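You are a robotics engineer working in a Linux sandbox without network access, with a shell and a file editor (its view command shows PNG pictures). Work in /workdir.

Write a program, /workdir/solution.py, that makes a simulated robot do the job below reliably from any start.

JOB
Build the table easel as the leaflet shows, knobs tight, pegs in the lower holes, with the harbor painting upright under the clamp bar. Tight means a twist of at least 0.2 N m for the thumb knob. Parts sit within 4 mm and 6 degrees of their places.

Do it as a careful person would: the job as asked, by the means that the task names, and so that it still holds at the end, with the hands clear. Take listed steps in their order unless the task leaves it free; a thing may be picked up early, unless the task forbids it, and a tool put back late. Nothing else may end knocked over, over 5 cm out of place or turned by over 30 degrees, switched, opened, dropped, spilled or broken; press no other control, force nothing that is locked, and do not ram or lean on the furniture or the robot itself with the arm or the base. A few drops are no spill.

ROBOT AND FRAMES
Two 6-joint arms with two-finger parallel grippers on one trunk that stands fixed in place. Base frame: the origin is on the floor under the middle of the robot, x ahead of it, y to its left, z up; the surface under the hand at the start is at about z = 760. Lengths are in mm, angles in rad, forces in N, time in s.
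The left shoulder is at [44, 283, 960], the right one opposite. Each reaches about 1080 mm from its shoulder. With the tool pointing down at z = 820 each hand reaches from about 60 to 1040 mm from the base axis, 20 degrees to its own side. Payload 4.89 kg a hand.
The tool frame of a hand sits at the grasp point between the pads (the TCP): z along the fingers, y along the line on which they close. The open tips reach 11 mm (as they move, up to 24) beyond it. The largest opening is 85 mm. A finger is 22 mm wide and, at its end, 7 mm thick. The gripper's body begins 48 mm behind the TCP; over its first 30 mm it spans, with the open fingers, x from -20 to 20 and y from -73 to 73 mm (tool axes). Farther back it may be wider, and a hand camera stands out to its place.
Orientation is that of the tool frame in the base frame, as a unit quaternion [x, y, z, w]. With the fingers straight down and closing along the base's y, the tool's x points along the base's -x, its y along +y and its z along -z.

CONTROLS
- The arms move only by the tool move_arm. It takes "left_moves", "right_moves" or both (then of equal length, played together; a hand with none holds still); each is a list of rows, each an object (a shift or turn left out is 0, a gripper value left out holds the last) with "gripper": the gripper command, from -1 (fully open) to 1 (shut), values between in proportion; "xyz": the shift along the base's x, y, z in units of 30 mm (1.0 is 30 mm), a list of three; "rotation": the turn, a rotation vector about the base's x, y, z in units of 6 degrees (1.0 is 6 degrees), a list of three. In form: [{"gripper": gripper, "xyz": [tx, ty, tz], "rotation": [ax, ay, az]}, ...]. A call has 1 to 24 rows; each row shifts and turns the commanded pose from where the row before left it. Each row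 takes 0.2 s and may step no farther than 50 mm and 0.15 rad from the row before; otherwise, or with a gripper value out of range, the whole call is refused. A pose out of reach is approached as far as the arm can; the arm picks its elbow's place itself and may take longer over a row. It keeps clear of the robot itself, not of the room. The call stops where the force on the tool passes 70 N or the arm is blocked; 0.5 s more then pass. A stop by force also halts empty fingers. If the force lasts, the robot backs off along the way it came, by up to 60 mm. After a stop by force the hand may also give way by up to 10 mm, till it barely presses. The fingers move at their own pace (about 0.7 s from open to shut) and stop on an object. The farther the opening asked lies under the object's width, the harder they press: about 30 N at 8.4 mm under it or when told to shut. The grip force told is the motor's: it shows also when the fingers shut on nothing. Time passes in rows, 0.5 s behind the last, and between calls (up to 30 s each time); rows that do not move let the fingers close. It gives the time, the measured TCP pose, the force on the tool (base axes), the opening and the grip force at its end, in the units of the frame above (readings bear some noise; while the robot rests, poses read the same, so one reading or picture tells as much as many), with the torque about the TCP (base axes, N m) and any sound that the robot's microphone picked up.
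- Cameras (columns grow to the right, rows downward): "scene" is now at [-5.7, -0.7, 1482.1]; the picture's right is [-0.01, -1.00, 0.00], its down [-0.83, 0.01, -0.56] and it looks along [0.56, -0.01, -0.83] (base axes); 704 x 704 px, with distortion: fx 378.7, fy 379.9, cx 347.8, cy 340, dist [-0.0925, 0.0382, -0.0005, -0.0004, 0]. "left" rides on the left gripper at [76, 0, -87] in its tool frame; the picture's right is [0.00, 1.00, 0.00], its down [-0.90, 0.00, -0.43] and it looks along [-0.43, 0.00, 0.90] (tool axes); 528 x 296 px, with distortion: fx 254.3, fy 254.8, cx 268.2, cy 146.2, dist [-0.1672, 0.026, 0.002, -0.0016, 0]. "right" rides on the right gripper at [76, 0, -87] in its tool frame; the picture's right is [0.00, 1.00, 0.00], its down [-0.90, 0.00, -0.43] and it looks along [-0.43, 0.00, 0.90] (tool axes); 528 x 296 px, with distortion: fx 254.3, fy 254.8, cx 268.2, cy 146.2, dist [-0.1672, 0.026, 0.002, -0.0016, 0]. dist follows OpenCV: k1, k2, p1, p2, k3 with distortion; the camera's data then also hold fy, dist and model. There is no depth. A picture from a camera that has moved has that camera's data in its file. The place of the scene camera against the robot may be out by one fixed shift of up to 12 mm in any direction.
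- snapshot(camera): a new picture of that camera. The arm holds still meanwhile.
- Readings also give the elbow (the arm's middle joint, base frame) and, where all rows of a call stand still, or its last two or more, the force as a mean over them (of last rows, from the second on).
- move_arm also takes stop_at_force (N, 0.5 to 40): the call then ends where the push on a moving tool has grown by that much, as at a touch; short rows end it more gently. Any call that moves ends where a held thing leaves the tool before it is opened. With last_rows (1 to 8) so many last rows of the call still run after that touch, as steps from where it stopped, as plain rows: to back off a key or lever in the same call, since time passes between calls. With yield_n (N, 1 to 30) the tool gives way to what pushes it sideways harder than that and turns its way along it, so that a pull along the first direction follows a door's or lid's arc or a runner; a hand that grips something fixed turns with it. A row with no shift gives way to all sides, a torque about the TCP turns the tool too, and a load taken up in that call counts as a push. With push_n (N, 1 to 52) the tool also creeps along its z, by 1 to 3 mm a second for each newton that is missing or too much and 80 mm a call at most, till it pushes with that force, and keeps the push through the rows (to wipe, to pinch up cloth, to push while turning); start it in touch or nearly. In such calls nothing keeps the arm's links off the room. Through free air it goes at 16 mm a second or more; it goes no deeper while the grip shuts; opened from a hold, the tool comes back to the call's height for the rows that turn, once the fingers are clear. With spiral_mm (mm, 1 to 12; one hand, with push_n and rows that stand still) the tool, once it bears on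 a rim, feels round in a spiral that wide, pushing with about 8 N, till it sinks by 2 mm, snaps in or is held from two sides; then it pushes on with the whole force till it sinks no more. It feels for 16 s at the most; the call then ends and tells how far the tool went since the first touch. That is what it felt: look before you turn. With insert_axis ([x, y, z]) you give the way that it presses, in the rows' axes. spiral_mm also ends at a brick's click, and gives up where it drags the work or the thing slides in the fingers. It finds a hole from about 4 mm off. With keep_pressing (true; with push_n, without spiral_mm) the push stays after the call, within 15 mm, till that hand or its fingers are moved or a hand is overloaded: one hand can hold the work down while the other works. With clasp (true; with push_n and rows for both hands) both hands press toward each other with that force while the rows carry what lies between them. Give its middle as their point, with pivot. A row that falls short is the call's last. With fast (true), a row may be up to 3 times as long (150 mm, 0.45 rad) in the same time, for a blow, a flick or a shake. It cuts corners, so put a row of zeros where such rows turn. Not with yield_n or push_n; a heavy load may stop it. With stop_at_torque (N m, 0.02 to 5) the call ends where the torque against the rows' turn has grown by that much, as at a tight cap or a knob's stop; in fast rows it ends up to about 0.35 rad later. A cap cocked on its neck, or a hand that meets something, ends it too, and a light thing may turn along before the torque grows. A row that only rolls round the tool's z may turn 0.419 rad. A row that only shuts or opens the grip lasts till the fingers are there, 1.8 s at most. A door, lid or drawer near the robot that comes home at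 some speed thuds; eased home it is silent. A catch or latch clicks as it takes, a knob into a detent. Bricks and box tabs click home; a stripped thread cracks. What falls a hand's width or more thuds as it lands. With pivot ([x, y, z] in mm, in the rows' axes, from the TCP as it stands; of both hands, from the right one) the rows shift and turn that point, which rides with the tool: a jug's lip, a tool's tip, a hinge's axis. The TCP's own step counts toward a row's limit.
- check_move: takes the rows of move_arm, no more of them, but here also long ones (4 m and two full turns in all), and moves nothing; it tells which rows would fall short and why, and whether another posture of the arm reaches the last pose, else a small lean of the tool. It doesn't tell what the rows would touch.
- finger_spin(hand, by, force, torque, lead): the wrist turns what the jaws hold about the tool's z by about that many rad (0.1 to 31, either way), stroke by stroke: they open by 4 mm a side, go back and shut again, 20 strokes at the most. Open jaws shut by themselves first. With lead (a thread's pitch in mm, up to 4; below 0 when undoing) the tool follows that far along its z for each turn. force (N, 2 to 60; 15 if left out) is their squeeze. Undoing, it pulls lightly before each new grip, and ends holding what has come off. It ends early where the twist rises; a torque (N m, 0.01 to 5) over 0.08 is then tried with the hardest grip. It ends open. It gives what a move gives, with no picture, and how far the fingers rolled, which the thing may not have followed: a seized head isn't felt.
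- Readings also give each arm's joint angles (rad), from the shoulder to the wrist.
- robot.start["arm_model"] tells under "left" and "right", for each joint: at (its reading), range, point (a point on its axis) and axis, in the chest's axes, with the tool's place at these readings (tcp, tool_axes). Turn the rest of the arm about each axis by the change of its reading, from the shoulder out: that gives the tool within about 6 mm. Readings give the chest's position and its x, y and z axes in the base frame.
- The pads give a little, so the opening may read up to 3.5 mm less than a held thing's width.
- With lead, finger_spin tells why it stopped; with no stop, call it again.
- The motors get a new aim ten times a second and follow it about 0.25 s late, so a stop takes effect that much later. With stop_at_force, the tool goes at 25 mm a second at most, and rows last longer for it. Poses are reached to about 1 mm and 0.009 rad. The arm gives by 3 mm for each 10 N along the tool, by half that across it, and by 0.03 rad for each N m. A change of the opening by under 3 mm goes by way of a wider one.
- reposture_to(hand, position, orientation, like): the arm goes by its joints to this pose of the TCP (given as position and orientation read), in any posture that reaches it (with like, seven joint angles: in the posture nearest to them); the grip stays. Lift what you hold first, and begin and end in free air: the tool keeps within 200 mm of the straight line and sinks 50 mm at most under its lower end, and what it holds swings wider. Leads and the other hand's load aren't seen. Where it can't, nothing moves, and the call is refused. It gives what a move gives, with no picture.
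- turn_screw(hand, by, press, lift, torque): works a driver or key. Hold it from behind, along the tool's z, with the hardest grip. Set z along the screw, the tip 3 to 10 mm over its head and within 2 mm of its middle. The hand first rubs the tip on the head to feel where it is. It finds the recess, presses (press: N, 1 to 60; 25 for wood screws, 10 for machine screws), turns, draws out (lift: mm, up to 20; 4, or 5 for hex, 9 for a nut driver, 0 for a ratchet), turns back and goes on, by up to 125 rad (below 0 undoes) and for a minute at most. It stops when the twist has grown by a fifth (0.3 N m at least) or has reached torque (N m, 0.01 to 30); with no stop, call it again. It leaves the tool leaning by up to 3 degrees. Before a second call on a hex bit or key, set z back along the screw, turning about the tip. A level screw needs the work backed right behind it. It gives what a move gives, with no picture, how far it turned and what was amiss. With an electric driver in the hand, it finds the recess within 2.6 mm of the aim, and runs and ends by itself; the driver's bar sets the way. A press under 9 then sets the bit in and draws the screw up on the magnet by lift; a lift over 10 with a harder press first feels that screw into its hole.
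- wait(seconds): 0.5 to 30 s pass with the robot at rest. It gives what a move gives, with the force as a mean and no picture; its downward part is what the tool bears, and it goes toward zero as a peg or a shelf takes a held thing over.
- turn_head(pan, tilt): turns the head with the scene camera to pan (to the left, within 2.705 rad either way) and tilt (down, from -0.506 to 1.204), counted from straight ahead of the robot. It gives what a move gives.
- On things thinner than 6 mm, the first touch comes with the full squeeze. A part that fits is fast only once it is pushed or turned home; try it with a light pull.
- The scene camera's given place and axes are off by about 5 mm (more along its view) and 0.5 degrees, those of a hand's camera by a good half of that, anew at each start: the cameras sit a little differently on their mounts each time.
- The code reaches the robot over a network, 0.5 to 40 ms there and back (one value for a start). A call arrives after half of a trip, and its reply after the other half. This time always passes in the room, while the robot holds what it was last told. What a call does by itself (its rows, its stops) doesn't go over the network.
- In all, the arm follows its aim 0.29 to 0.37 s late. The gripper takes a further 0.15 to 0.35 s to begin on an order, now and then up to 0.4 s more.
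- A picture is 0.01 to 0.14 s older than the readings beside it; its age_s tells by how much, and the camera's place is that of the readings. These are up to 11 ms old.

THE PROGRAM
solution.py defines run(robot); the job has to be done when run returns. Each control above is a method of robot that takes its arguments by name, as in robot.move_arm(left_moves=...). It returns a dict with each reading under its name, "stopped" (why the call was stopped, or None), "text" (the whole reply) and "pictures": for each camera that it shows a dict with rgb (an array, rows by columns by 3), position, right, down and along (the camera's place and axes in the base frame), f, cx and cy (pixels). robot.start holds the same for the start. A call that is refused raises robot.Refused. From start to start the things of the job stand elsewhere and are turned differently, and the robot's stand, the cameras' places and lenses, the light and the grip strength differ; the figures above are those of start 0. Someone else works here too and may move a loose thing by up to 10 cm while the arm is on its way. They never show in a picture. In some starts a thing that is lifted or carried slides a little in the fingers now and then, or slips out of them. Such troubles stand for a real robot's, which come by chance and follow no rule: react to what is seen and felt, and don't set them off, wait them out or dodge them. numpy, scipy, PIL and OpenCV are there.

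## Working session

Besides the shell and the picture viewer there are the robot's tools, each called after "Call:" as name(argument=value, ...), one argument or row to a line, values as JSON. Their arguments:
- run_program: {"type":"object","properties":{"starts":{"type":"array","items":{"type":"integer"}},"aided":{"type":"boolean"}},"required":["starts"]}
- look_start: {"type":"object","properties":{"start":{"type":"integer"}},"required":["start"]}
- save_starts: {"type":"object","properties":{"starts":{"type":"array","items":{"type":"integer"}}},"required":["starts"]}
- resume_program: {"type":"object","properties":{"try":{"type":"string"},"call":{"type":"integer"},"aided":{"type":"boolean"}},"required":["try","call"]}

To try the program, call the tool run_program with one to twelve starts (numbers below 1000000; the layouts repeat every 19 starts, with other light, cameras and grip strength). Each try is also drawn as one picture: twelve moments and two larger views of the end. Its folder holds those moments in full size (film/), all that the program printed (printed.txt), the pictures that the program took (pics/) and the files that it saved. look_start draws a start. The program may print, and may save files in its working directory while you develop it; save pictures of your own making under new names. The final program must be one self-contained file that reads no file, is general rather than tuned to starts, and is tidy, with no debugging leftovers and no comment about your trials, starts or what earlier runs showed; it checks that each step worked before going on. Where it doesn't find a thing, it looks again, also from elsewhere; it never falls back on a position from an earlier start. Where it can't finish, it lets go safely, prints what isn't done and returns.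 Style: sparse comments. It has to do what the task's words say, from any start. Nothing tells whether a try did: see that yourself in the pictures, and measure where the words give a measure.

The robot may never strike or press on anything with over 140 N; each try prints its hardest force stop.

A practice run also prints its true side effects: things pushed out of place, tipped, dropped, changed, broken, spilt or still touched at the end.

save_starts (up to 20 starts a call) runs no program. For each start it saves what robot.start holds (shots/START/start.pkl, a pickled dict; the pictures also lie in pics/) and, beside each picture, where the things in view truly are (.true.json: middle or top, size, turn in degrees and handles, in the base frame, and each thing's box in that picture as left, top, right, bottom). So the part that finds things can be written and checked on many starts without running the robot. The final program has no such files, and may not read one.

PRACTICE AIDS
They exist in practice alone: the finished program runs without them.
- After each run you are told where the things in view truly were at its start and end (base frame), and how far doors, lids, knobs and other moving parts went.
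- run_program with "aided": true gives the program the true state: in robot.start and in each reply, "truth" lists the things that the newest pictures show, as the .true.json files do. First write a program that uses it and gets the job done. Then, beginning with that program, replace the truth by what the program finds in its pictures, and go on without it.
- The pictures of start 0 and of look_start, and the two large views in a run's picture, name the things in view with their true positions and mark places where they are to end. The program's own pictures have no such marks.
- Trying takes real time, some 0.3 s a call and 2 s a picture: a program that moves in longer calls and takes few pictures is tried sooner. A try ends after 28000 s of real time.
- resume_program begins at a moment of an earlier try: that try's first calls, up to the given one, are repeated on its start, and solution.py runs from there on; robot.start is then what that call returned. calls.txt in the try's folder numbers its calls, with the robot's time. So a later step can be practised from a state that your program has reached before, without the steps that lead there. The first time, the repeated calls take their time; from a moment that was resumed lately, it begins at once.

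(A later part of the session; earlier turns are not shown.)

```bash
cd /workdir; ls; ls dev; wc -l dev/p*.py solution.py
```

```text
dev
pics
runs
shots
solution.py
start0
base0.py
brief.sh
build.py
cal0.py
cal003.npy
cal005.pkl
data.py
dims.py
dry.py
e_drive.py
e_drop.py
e_knob.py
e_settle.py
ends.py
fake.py
final.py
final_v1.py
found1.pkl
found11.pkl
found12.pkl
found13.pkl
found14.pkl
found16.pkl
found17.pkl
found18.pkl
found4.pkl
found6.pkl
found7.pkl
mk_drop.py
mont.py
off.py
orth.py
p1_geom.py
p2_kin.py
p3_view.py
p4_shape.py
p5_fit.py
p6_arm.py
p7_cell.py
p8_grasp.py
p9_job.py
planA
quick.py
shapes_par.py
st.py
sub.py
t_cal.py
t_carry.py
t_drops.py
t_edges.py
t_find.py
t_find2.py
t_knob.py
t_leaf.py
t_map.py
t_plan.py
t_refit.py
t_survey.py
worlds.pkl
worlds.py
worlds2.py
x_dev.py
x_survey.py
zoom.py
   167 dev/p1_geom.py
   126 dev/p2_kin.py
   210 dev/p3_view.py
   254 dev/p4_shape.py
   314 dev/p5_fit.py
   272 dev/p6_arm.py
   270 dev/p7_cell.py
   472 dev/p8_grasp.py
   374 dev/p9_job.py
  2426 solution.py
  4885 total
```

```bash
cd /workdir; cat dev/p8_grasp.py
```

```text
# ---------------------------------------------------------------- choosing grasps

NARROW, RELEASE, ENOUGH = 6.0, 8.0, 4.0
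Choice = collections.namedtuple("Choice", "worth arm grasp symmetry")


def lowest(values):
    """The least of the slacks, or the first that is too small."""
    least = 9.0
    for value in values:
        least = min(least, value)
        if least < ENOUGH:
            break
    return least


def taking_slack(arm, T, grasp, things, leeway):
    tool = T @ grasp.T if grasp.scoop is None else shifted(T @ grasp.scoop, 1.5 * Z)
    width = grasp.width + grasp.opening
    stations = [(tool, width), (tool, grasp.width), (backed(tool, 25), width), (backed(tool, 60), 85),
                (shifted(tool, 50 * Z), grasp.width)]
    return lowest(arm.slack(T, things, w) + leeway for T, w in stations)


def setting_slack(arm, path, grasp, things, leeway=0.0):
    tools = [T @ grasp.T for T in path]
    stations = [(backed(tools[-1], d), grasp.width + RELEASE) for d in (0, 30, 60)]
    return lowest(arm.slack(T, things, w) + leeway for T, w in stations + [(T, grasp.width) for T in tools[:-1]])


def best_symmetry(arm, part, grasp, slack, T):
    """The way round that suits the arm best, for a part that looks the same in several."""
    options = []
    for S in part.shape.symmetries:
        room = slack(S)
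        if room >= ENOUGH:
            q = arm.chain.solve(T @ S @ (grasp.T if grasp.scoop is None else grasp.scoop))
            strain = 0.6 if q is None else 0.3 * abs(q[5]) + 2 * max(0.0, 0.6 - arm.chain.margin(q))
            options.append(Choice(room / 5 - strain - 0.005 * max(0.0, -arm.side * T[1, 3]), arm, grasp, S))
    return max(options, key=lambda choice: choice.worth, default=None)


def way_to_take(cell, part, arm, grasp):
    things = cell.obstacles(without=[part]) + arm.other.parked
    for opening, drawback in ((grasp.opening, 0.0), (NARROW, 2.0))[:2 if grasp.scoop is None else 1]:
        tried = grasp._replace(opening=opening)
        if hand_slack(grasp.T, part.shape.solid, grasp.width + opening) >= 2:
            choice = best_symmetry(arm, part, tried,
                                   lambda S: taking_slack(arm, part.T @ S, tried, things, part.leeway), part.T)
            if choice:
                failures = sum(hand is arm and np.less(gap(T, grasp.T), (15, 20)).all() for hand, T in part.failures)
                return choice._replace(worth=choice.worth - drawback - failures)
    return None


def way_to_set(cell, part, arm, grasp, path):
    if part.shape is KNOB and grasp.T[2, 2] > -0.95:
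        return None
    things, leeway = cell.obstacles(without=[part]) + arm.other.parked, ENOUGH / 2 if arm.held is part else 0.0
    return best_symmetry(arm, part, grasp._replace(scoop=None),
                         lambda S: setting_slack(arm, [T @ S for T in path], grasp, things, leeway), path[-1])


def plan_direct(cell, part, path):
    """The best grasp with which one hand can both take the part and set it; else None."""
    best, best_worth = None, -np.inf
    for grasp, arm in itertools.product(part.shape.grasps, cell.arms.values()):
        if 3.4 - grasp.cost < best_worth:
            break
        taking = way_to_take(cell, part, arm, grasp)
        setting = taking and way_to_set(cell, part, arm, grasp, path)
        if setting and taking.worth + setting.worth - grasp.cost > best_worth:
            best, best_worth = taking, taking.worth + setting.worth - grasp.cost
    return best


def hands_slack(first, second):
    """The room between two hands on one part, while one comes and the other goes."""
    return lowest(hand_slack(backed(a.T, d), hand_solid(round(b.width)).at(b.T), a.width + RELEASE)
                  for a, b in ((first, second), (second, first)) for d in (0, 25, 60))


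def meeting_places(cell, part, giver, first, second):
    """Poses of the part in the air at which both arms can hold it, best first."""
    things, arms, options = cell.obstacles(without=[part]), (giver, giver.other), []
    random = np.random.default_rng(0)
    for rotation in Rotation.random(2500, random).as_matrix():
        T = lying(part.shape, apply(cell.leaflet.T, random.uniform([-380, -225, 100], [380, -110, 330])), rotation)
        tools = T @ first.T, T @ second.T
        if all(tool[2, 2] < 0.35 and tool[0, 2] > -0.5 for tool in tools):
            joints = [arm.chain.solve(tool) for arm, tool in zip(arms, tools)]
            margin = min(0.6, *(arm.chain.margin(q) for arm, q in zip(arms, joints)))
            if margin > 0.25:
                strain = (T[2, 3] - TABLE) / 600 + gap(T, part.T)[0] / 1500 + 0.05 * sum(abs(q[5]) for q in joints)
                options.append((margin - strain, T, joints))
    places = []
    for _, T, joints in sorted(options, key=lambda option: -option[0]):
        if len(places) < 4 and part.shape.solid.at(T).distance(things) > 30:
            links = [sum(arm.links(q), Boxes()).grown(18) for arm, q in zip(arms, joints)]
            if lowest(arm.slack(backed(T @ grasp.T, d), things.grown(18) + other, 85) for d in (0, 70)
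                      for arm, grasp, other in zip(arms, (first, second), links[::-1])) > 8:
                places.append(T)
    return places


def plan_handover(cell, part, path):
    """A grasp to take the part, one for the other hand that suits its place, and where the hands may meet."""
    pairs, grasps = [], part.shape.grasps
    for giver in cell.arms.values():
        if cell.holder(part):
            takings = [Choice(0.0, giver, giver.grasp, np.eye(4))] if giver.held else []
        else:
            takings = filter(None, (way_to_take(cell, part, giver, grasp) for grasp in grasps))
        settings = filter(None, (way_to_set(cell, part, giver.other, grasp, path)
                                 for grasp in grasps if grasp.scoop is None))
        for taking, setting in itertools.product(takings, settings):
            worth = taking.worth + setting.worth - taking.grasp.cost - setting.grasp.cost
            for S in part.shape.symmetries[::max(1, len(part.shape.symmetries) // 4)]:
                pairs.append((worth, taking, setting.grasp._replace(T=S @ setting.grasp.T)))
    pairs.sort(key=lambda pair: -pair[0])
    roomy = ((worth + room / 5, taking, second) for worth, taking, second in pairs
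             if (room := hands_slack(taking.grasp, second)) >= ENOUGH)
    for _, taking, second in sorted(itertools.islice(roomy, 30), key=lambda pair: -pair[0])[:10]:
        places = meeting_places(cell, part, taking.arm, taking.grasp, second)
        if places:
            return taking, second, places
    return None


def plan_relay(cell, part, path):
    """A grasp to take the part, and places to put it down from which a hand can finish; else None."""
    grasps, arms, here, things = part.shape.grasps, cell.arms.values(), part.T, cell.obstacles(without=[part])
    takings = filter(None, (way_to_take(cell, part, arm, grasp) for grasp in grasps for arm in arms))
    suited = [(arm, grasp) for arm in arms
              for grasp in itertools.islice((g for g in grasps if way_to_set(cell, part, arm, g, path)), 4)]
    for taking in sorted(takings, key=lambda choice: choice.grasp.cost - choice.worth)[:4]:
        rotations, places = resting_rotations(part.shape, inv(taking.grasp.T), 1), []
        for T in itertools.islice(free_places(cell, part, rotations[:3], vec(cell.base.middle[0], 0, TABLE), 16), 200):
            part.T = T
            if (len(places) < 3 and setting_slack(taking.arm, [shifted(T, 45 * Z), T], taking.grasp, things) >= ENOUGH
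                    and any(way_to_take(cell, part, arm, grasp) for arm, grasp in suited)):
                places.append(T)
            part.T = here
        if places:
            return taking, places
    return None


def free_places(cell, part, rotations, near, room):
    """Poses in which the part would lie free on the table, on a board or on the back of the base, nearest first."""
    table = pose(vec(*cell.leaflet.T[:2, 3], TABLE), turn(Z, heading(cell.leaflet.T[:3, 0])))
    surfaces = [(table, (-560, 560), (-300 if part is cell.base else -275, -15))]
    if part is not cell.base:
        surfaces.append((cell.base.T, (-130, 130), (20, 86)))
        surfaces += [(T @ pose(8 * Z), (-140, 140), (-117, 117)) for T in cell.boards]
    spots = [(spot, frame, x, y) for frame, x, y in surfaces
             for spot in apply(frame, level_grid(x, y, 0, 11.0).reshape(-1, 3))]
    things, solid = cell.obstacles(without=[part], table=False), part.solid().at(inv(part.T))
    spots.sort(key=lambda spot: np.linalg.norm(spot[0] - near))
    for (spot, frame, x, y), rotation in itertools.product(spots, rotations):
        T = lying(part.shape, spot, rotation)
        corners = solid.at(inv(frame) @ T).corners()
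        low, high = corners.min(0), corners.max(0)
        if x[0] < low[0] and high[0] < x[1] and y[0] < low[1] and high[1] < y[1]:
            space = box((low[0] - room, high[0] + room), (low[1] - room, high[1] + room), (3, 70), frame)
            if space.distance(things, 1.0) > 0:
                yield shifted(T, -low[2] * Z)


def resting_rotations(shape, grip, attitudes=2):
    """The ways to lay a held part down, those first in which the hand comes most nearly from above."""
    options = []
    for attitude, yaw in itertools.product(shape.attitudes[:attitudes], range(0, 360, 45)):
        rotation = min((turn(Z, yaw) @ attitude @ S[:3, :3] for S in shape.symmetries),
                       key=lambda R: R[2] @ grip[2, :3])
        tool = rotation @ grip[:3, :3].T
        options.append((tool[2, 2] + 0.2 * tool[0, 0], rotation))
    return [rotation for _, rotation in sorted(options, key=lambda option: option[0])[:6]]


# ---------------------------------------------------------------- taking and putting down

STEADY, SLID = (1.2, 0.4, 1.2, 0.4, 0.7, 0.4), (3, 0.6, 3, 0.7, 5, 0.7)


def check_grip(arm, views):
    """Measures how the part lies in the hand."""
    part, pad = arm.held, inv(arm.grip) @ pose((0, 0, 15))
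    starts = [np.eye(4)] + [small(np.r_[x, 0, z, 0, np.radians(tilt), 0]) for x, z, tilt in (
        (0, 6, 0), (6, 0, 0), (-6, 0, 0), (0, 0, 8), (0, 0, -8))]
    fit = Fit(part, part.T, views, STEADY, (6, 3, 2.5), pad)
    slid = max((Fit(part, part.T @ pad @ D @ inv(pad), views, SLID, (12, 6, 3, 2.5), pad) for D in starts),
               key=lambda fit: fit.merit)
    if slid.merit > fit.merit + 15 + 0.03 * fit.length:
        log("slid", fit.merit, slid.merit)
        fit = slid
    log("grip", part.name, fit, part.T)
    if fit.good:
        arm.grip = inv(arm.tool) @ fit.T
        part.move(fit.T)
        if part.shape is PAINTING and upside_down(part.T, views):
            arm.grip, part.T = arm.grip @ HALF_TURN, part.T @ HALF_TURN
            raise Trouble("the painting is held upside down")


def stays_put(cell, arm, part):
    """A last look before the fingers get near; tells whether the part is still there."""
    fit = Fit(part, part.T, cell.snap(arm), (0.7, 0.7, 0.4, 0.7, 0.7, 0.7), (6, 3, 2.5))
    log("last look", part.name, fit, part.T)
    if fit.good:
        part.move(fit.T)
    return not fit.refuted


def pinch(arm, part, grasp):
    """Brings the fingers around the part and shuts them; tells whether they hold it as meant."""
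    tool = part.T @ grasp.T
    arm.settle(backed(tool, 28))
    stopped = arm.slide(28 * tool[:3, 2], 2.5, stop_at_force=4.0)
    log("descent", stopped and "stopped", gap(arm.tool, tool))
    if gap(arm.tool, tool)[0] > 3.0:
        return False
    if stopped:
        arm.slide(-1.5 * tool[:3, 2])
    else:
        arm.settle(tool, within=0.7)
    width = arm.shut()
    log("shut", width, grasp.width, arm.read("contact_force"))
    if not max(0.8, grasp.width - 4.0) < width < grasp.width + 2.0:
        arm.open_to(max(width, grasp.width) + grasp.opening)
        return False
    arm.held, arm.held_width = part, width
    arm.grip = shifted(inv(grasp.T), apply(inv(arm.tool), tool[:3, 3]) * (1, 0, 1))
    return True


def scoop(arm, part, grasp):
    """Slips one finger under a thin thing's edge, pinches it and swings it up; tells whether it came along."""
    tool = part.T @ grasp.scoop
    inward = unit(tool[:3, 2] * (1, 1, 0))
    arm.settle(shifted(tool, 5 * Z - 10 * inward))
    arm.slide(-7.5 * Z, 0.5, stop_at_force=2.0)
    log("scoop down", arm.tool[:3, 3] - tool[:3, 3], arm.read("contact_force"))
    arm.slide(0.8 * Z)
    arm.slide(inward * (1.5 + (tool[:3, 3] - arm.tool[:3, 3]) @ inward), 1.0, stop_at_force=4.0)
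    log("scoop in", arm.tool[:3, 3] - tool[:3, 3], arm.read("contact_force"))
    arm.shut()
    arm.slide(75 * Z + 18 * inward, 4.0)
    width = float(arm.read("width"))
    log("scoop up", width, arm.read("contact_force"))
    if width < 0.8:
        arm.open_to(SCOOP_OPENING)
        return False
    arm.held, arm.held_width, arm.grip = part, min(width, grasp.width), inv(grasp.T)
    return True


def take(cell, arm, part, grasp):
    """Takes a lying part; tells whether the hand has it."""
    meant = grasp.T if grasp.scoop is None else grasp.scoop
    arm.other.park()
    arm.open_to(85)
    arm.travel(backed(part.T @ meant, 60))
    if not stays_put(cell, arm, part):
        return False
    arm.open_to(grasp.width + grasp.opening)
    arm.glide(backed(part.T @ meant, 32))
    if stays_put(cell, arm, part) and (pinch if grasp.scoop is None else scoop)(arm, part, grasp):
        return True
    arm.slide(-45 * arm.tool[:3, 2], 8.0)
    return False


def lift(arm, height=50.0):
    arm.slide(8 * Z, 3.0, stop_at_force=25.0)
    arm.slide((height - 8) * Z, 12.0)


def let_go(arm):
    arm.held = None
    arm.open_to(arm.width + RELEASE + 1)
    arm.slide(-20 * arm.tool[:3, 2], 4.0, stop_at_force=10.0)
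    arm.slide(-40 * arm.tool[:3, 2], 15.0)


def hand_over(cell, giver, grasp, places):
    part, taker = giver.held, giver.other
    if not giver.travel_to_any([T @ inv(giver.grip) for T in places]):
        raise Trouble(f"the {part.name} cannot be handed over")
    for _ in range(3):
        views = cell.look(taker, [part], part.middle, 200, 80)
        check_grip(giver, views + cell.snap(giver))
        taker.travel(backed(part.T @ grasp.T, 75))
        check_grip(giver, views[-1:] + cell.snap(giver, taker))
        taker.open_to(grasp.width + RELEASE + 2)
        if pinch(taker, part, grasp._replace(opening=RELEASE)):
            let_go(giver)
            return taker
        taker.slide(-70 * taker.tool[:3, 2], 8.0)
    raise Trouble(f"the {part.name} could not be handed over")


def show_face(cell, arm):
    """Rolls over a painting that lay on its face, to see which way up it is held."""
    part = arm.held
    if not arm.travel_to_any([shifted(arm.tool, up * Z) @ pose(rotation=turn(Z, roll))
                              for up in (40, 130) for roll in (180, 150, 210, 125)]):
        raise Trouble("the painting cannot be turned over")
    check_grip(arm, cell.look(arm.other, [part], part.middle, 220, 80, 2, part.T[:3, 2]) + cell.snap(arm))
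    arm.other.park()


def pick_up(cell, part, taking):
    part.T = part.T @ taking.symmetry
    face_down = part.shape is PAINTING and part.T[2, 2] < 0
    log("plan", part.name, taking.arm.name, taking.worth, taking.grasp.cost, taking.grasp.opening, taking.grasp.T)
    part.failures.append((taking.arm, taking.grasp.T))
    if not take(cell, taking.arm, part, taking.grasp):
        return False
    lift(taking.arm)
    part.failures.pop()
    checkpoint(cell, "lifted " + part.name)
    if face_down:
        show_face(cell, taking.arm)
    return True


def fetch(cell, part, path):
    """Gets the part into a hand with a grasp that suits the path to its place; gives that hand."""
    if arm := cell.holder(part):
        if way_to_set(cell, part, arm, arm.grasp, path):
            return arm
        if plan := plan_handover(cell, part, path):
            arm.other.park()
            return hand_over(cell, arm, *plan[1:])
        free_hands(cell)
    for _ in range(6):
        cell.inspect(part)
        part.leeway = 0.0
        if not takeable(cell, part):
            part.leeway = ENOUGH
        if len(part.failures) >= 3:
            dislodge(cell, part)
        elif taking := plan_direct(cell, part, path):
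            if pick_up(cell, part, taking):
                return taking.arm
        elif plan := plan_handover(cell, part, path):
            taking, second, places = plan
            if pick_up(cell, part, taking):
                return hand_over(cell, taking.arm, second, places)
        elif plan := plan_relay(cell, part, path):
            taking, places = plan
            if pick_up(cell, part, taking):
                set_down(cell, taking.arm, places)
        else:
            dislodge(cell, part)
    raise Trouble(f"the {part.name} could not be taken")


def set_down(cell, arm, places):
    """Puts the held part down at the first of the places that the hand can reach."""
    part, grasp = arm.held, arm.grasp
    things = cell.obstacles(without=[part])
    fingers = (pads(arm.width) + linkage(arm.width)).at(grasp.T)
    places = (shifted(T, max(0.0, TABLE + 4.5 - fingers.at(T).corners()[:, 2].min()) * Z) for T in places)
    suitable = (T for T in places if setting_slack(arm, [shifted(T, 45 * Z), T], grasp, things) >= ENOUGH)
    if not arm.travel_to_any([shifted(T @ grasp.T, 45 * Z) for T in itertools.islice(suitable, 6)]):
        raise Trouble(f"there is no place to put the {part.name} down")
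    arm.slide(-54 * Z, 2.0, stop_at_force=3.0 if part.shape is not BASE else 9.0)
    let_go(arm)


def free_hands(cell, keep=None):
    """Draws the hands back from where they were stopped, and puts down what they hold but the part to keep."""
    for arm in cell.arms.values():
        part = arm.held
        if part and part is not keep:
            set_down(cell, arm, free_places(cell, part, resting_rotations(part.shape, arm.grip), part.middle, 14))
        elif not part and arm.clearance(arm.tool, cell.obstacles()) < 16:
            arm.open_to(max(arm.width, arm.held_width + RELEASE))
            arm.slide(-60 * arm.tool[:3, 2], 4.0, stop_at_force=10.0)


# ---------------------------------------------------------------- parts that lie badly

NUDGE = 45.0


def takeable(cell, part):
    return any(way_to_take(cell, part, arm, grasp) for grasp in part.shape.grasps for arm in cell.arms.values())


def strokes(cell, part):
    """Hands, places for their shut fingers and the directions in which they can push the part from there."""
    solid, things = part.solid(), cell.obstacles(without=[part])
    levels = solid.corners()[:, 2]
    heights = max(levels.min() + 1.5, part.middle[2] - 6), levels.max() - 5
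    leans = [np.eye(3)] + [turn(axis, lean) for lean in (20, 40) for axis in (X, -X, Y, -Y)]
    inward, ways = apply(cell.leaflet.T, (0, -170, 0))[0] - part.middle[0], []
    for way in (turn(Z, yaw) @ X for yaw in range(0, 360, 20)):
        overlap = max(0.0, *(-solid.at(pose(share * NUDGE * way + 2 * Z)).distance(things) for share in (0.2, 0.6, 1)))
        astray = abs(inward - NUDGE * way[0])
        if overlap < 12 and astray < max(120, abs(inward)) and all(way @ barred < 0.9 for barred in part.barred[-3:]):
            ways.append((overlap + astray / 15, way))
    for _, way in sorted(ways, key=lambda option: option[0]):
        for height, lean, aside, arm, side in itertools.product(heights, leans, (0, 8, -8),
                                                                cell.arms.values(), (1, -1)):
            tool = pose(part.middle + aside * np.cross(Z, way), lean @ axes(side * way, -Z))
            tool = shifted(tool, (height - pads(0).at(tool).corners()[:, 2].min()) * Z)
            while (room := hand_solid(0).at(tool).distance(solid)) < 3:
                tool = shifted(tool, (room - 4) * way)
            head_on = pads(0).at(shifted(tool, (room + 5) * way)).distance(solid) < -2.5
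            if head_on and lowest(arm.slack(backed(shifted(tool, share * NUDGE * way), back),
                                            things + arm.other.parked, 0)
                                  for share in (0, 0.5, 1.1) for back in (0, 40)) >= ENOUGH:
                yield arm, tool, way
                break


def nudge(part, arm, tool, way):
    arm.other.park()
    arm.open_to(0)
    arm.travel(backed(tool, 40))
    arm.settle(backed(tool, 15))
    if arm.slide(15 * tool[:3, 2], 1.5, stop_at_force=3.0):
        arm.slide(Z)
    if arm.slide((NUDGE + 4) * way, 2.5, stop_at_force=2.4):
        part.barred.append(way)
    log("nudge", part.name, part.barred, arm.tool[:3, 3] - tool[:3, 3], arm.read("contact_force"))
    part.move(shifted(part.T, max(0.0, (arm.tool[:3, 3] - tool[:3, 3]) @ way - 4) * way))
    arm.slide(-3 * way)
    arm.slide(-40 * tool[:3, 2], 8.0)


def frees(cell, part, shift):
    here = part.T
    part.move(shifted(here, shift))
    free = takeable(cell, part)
    part.move(here)
    return free


def hindrance(cell, part):
    """A loose neighbour but for which the part could be taken, or else the one that hems it in; else None."""
    gaps = {other: other.solid().distance(part.solid(), 120) for other in cell.known([part, cell.base, cell.painting])}
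    neighbours = sorted((other for other in gaps if gaps[other] < 120), key=gaps.get)
    for other in neighbours:
        other.lost = True
        helps = takeable(cell, part)
        other.lost = False
        if helps:
            return other
    return next((other for other in neighbours if gaps[other] < 25), None)


def dislodge(cell, part):
    """Changes the lie of a part that cannot be taken as it is, or moves a neighbour out of the way."""
    log("dislodge", part.name, part.T)
    part.failures, part.leeway = [], 0.0
    options = list(strokes(cell, part))
    stroke = next((stroke for stroke in options if frees(cell, part, NUDGE * stroke[2])), None)
    if stroke is None and (other := hindrance(cell, part)):
        cell.inspect(other)
        if plan := plan_relay(cell, other, [other.T]):
            if pick_up(cell, other, plan[0]):
                set_down(cell, plan[0].arm, plan[1])
            return
    if not options:
        raise Trouble(f"the {part.name} cannot be grasped where it lies")
    nudge(part, *(stroke or options[0]))
```

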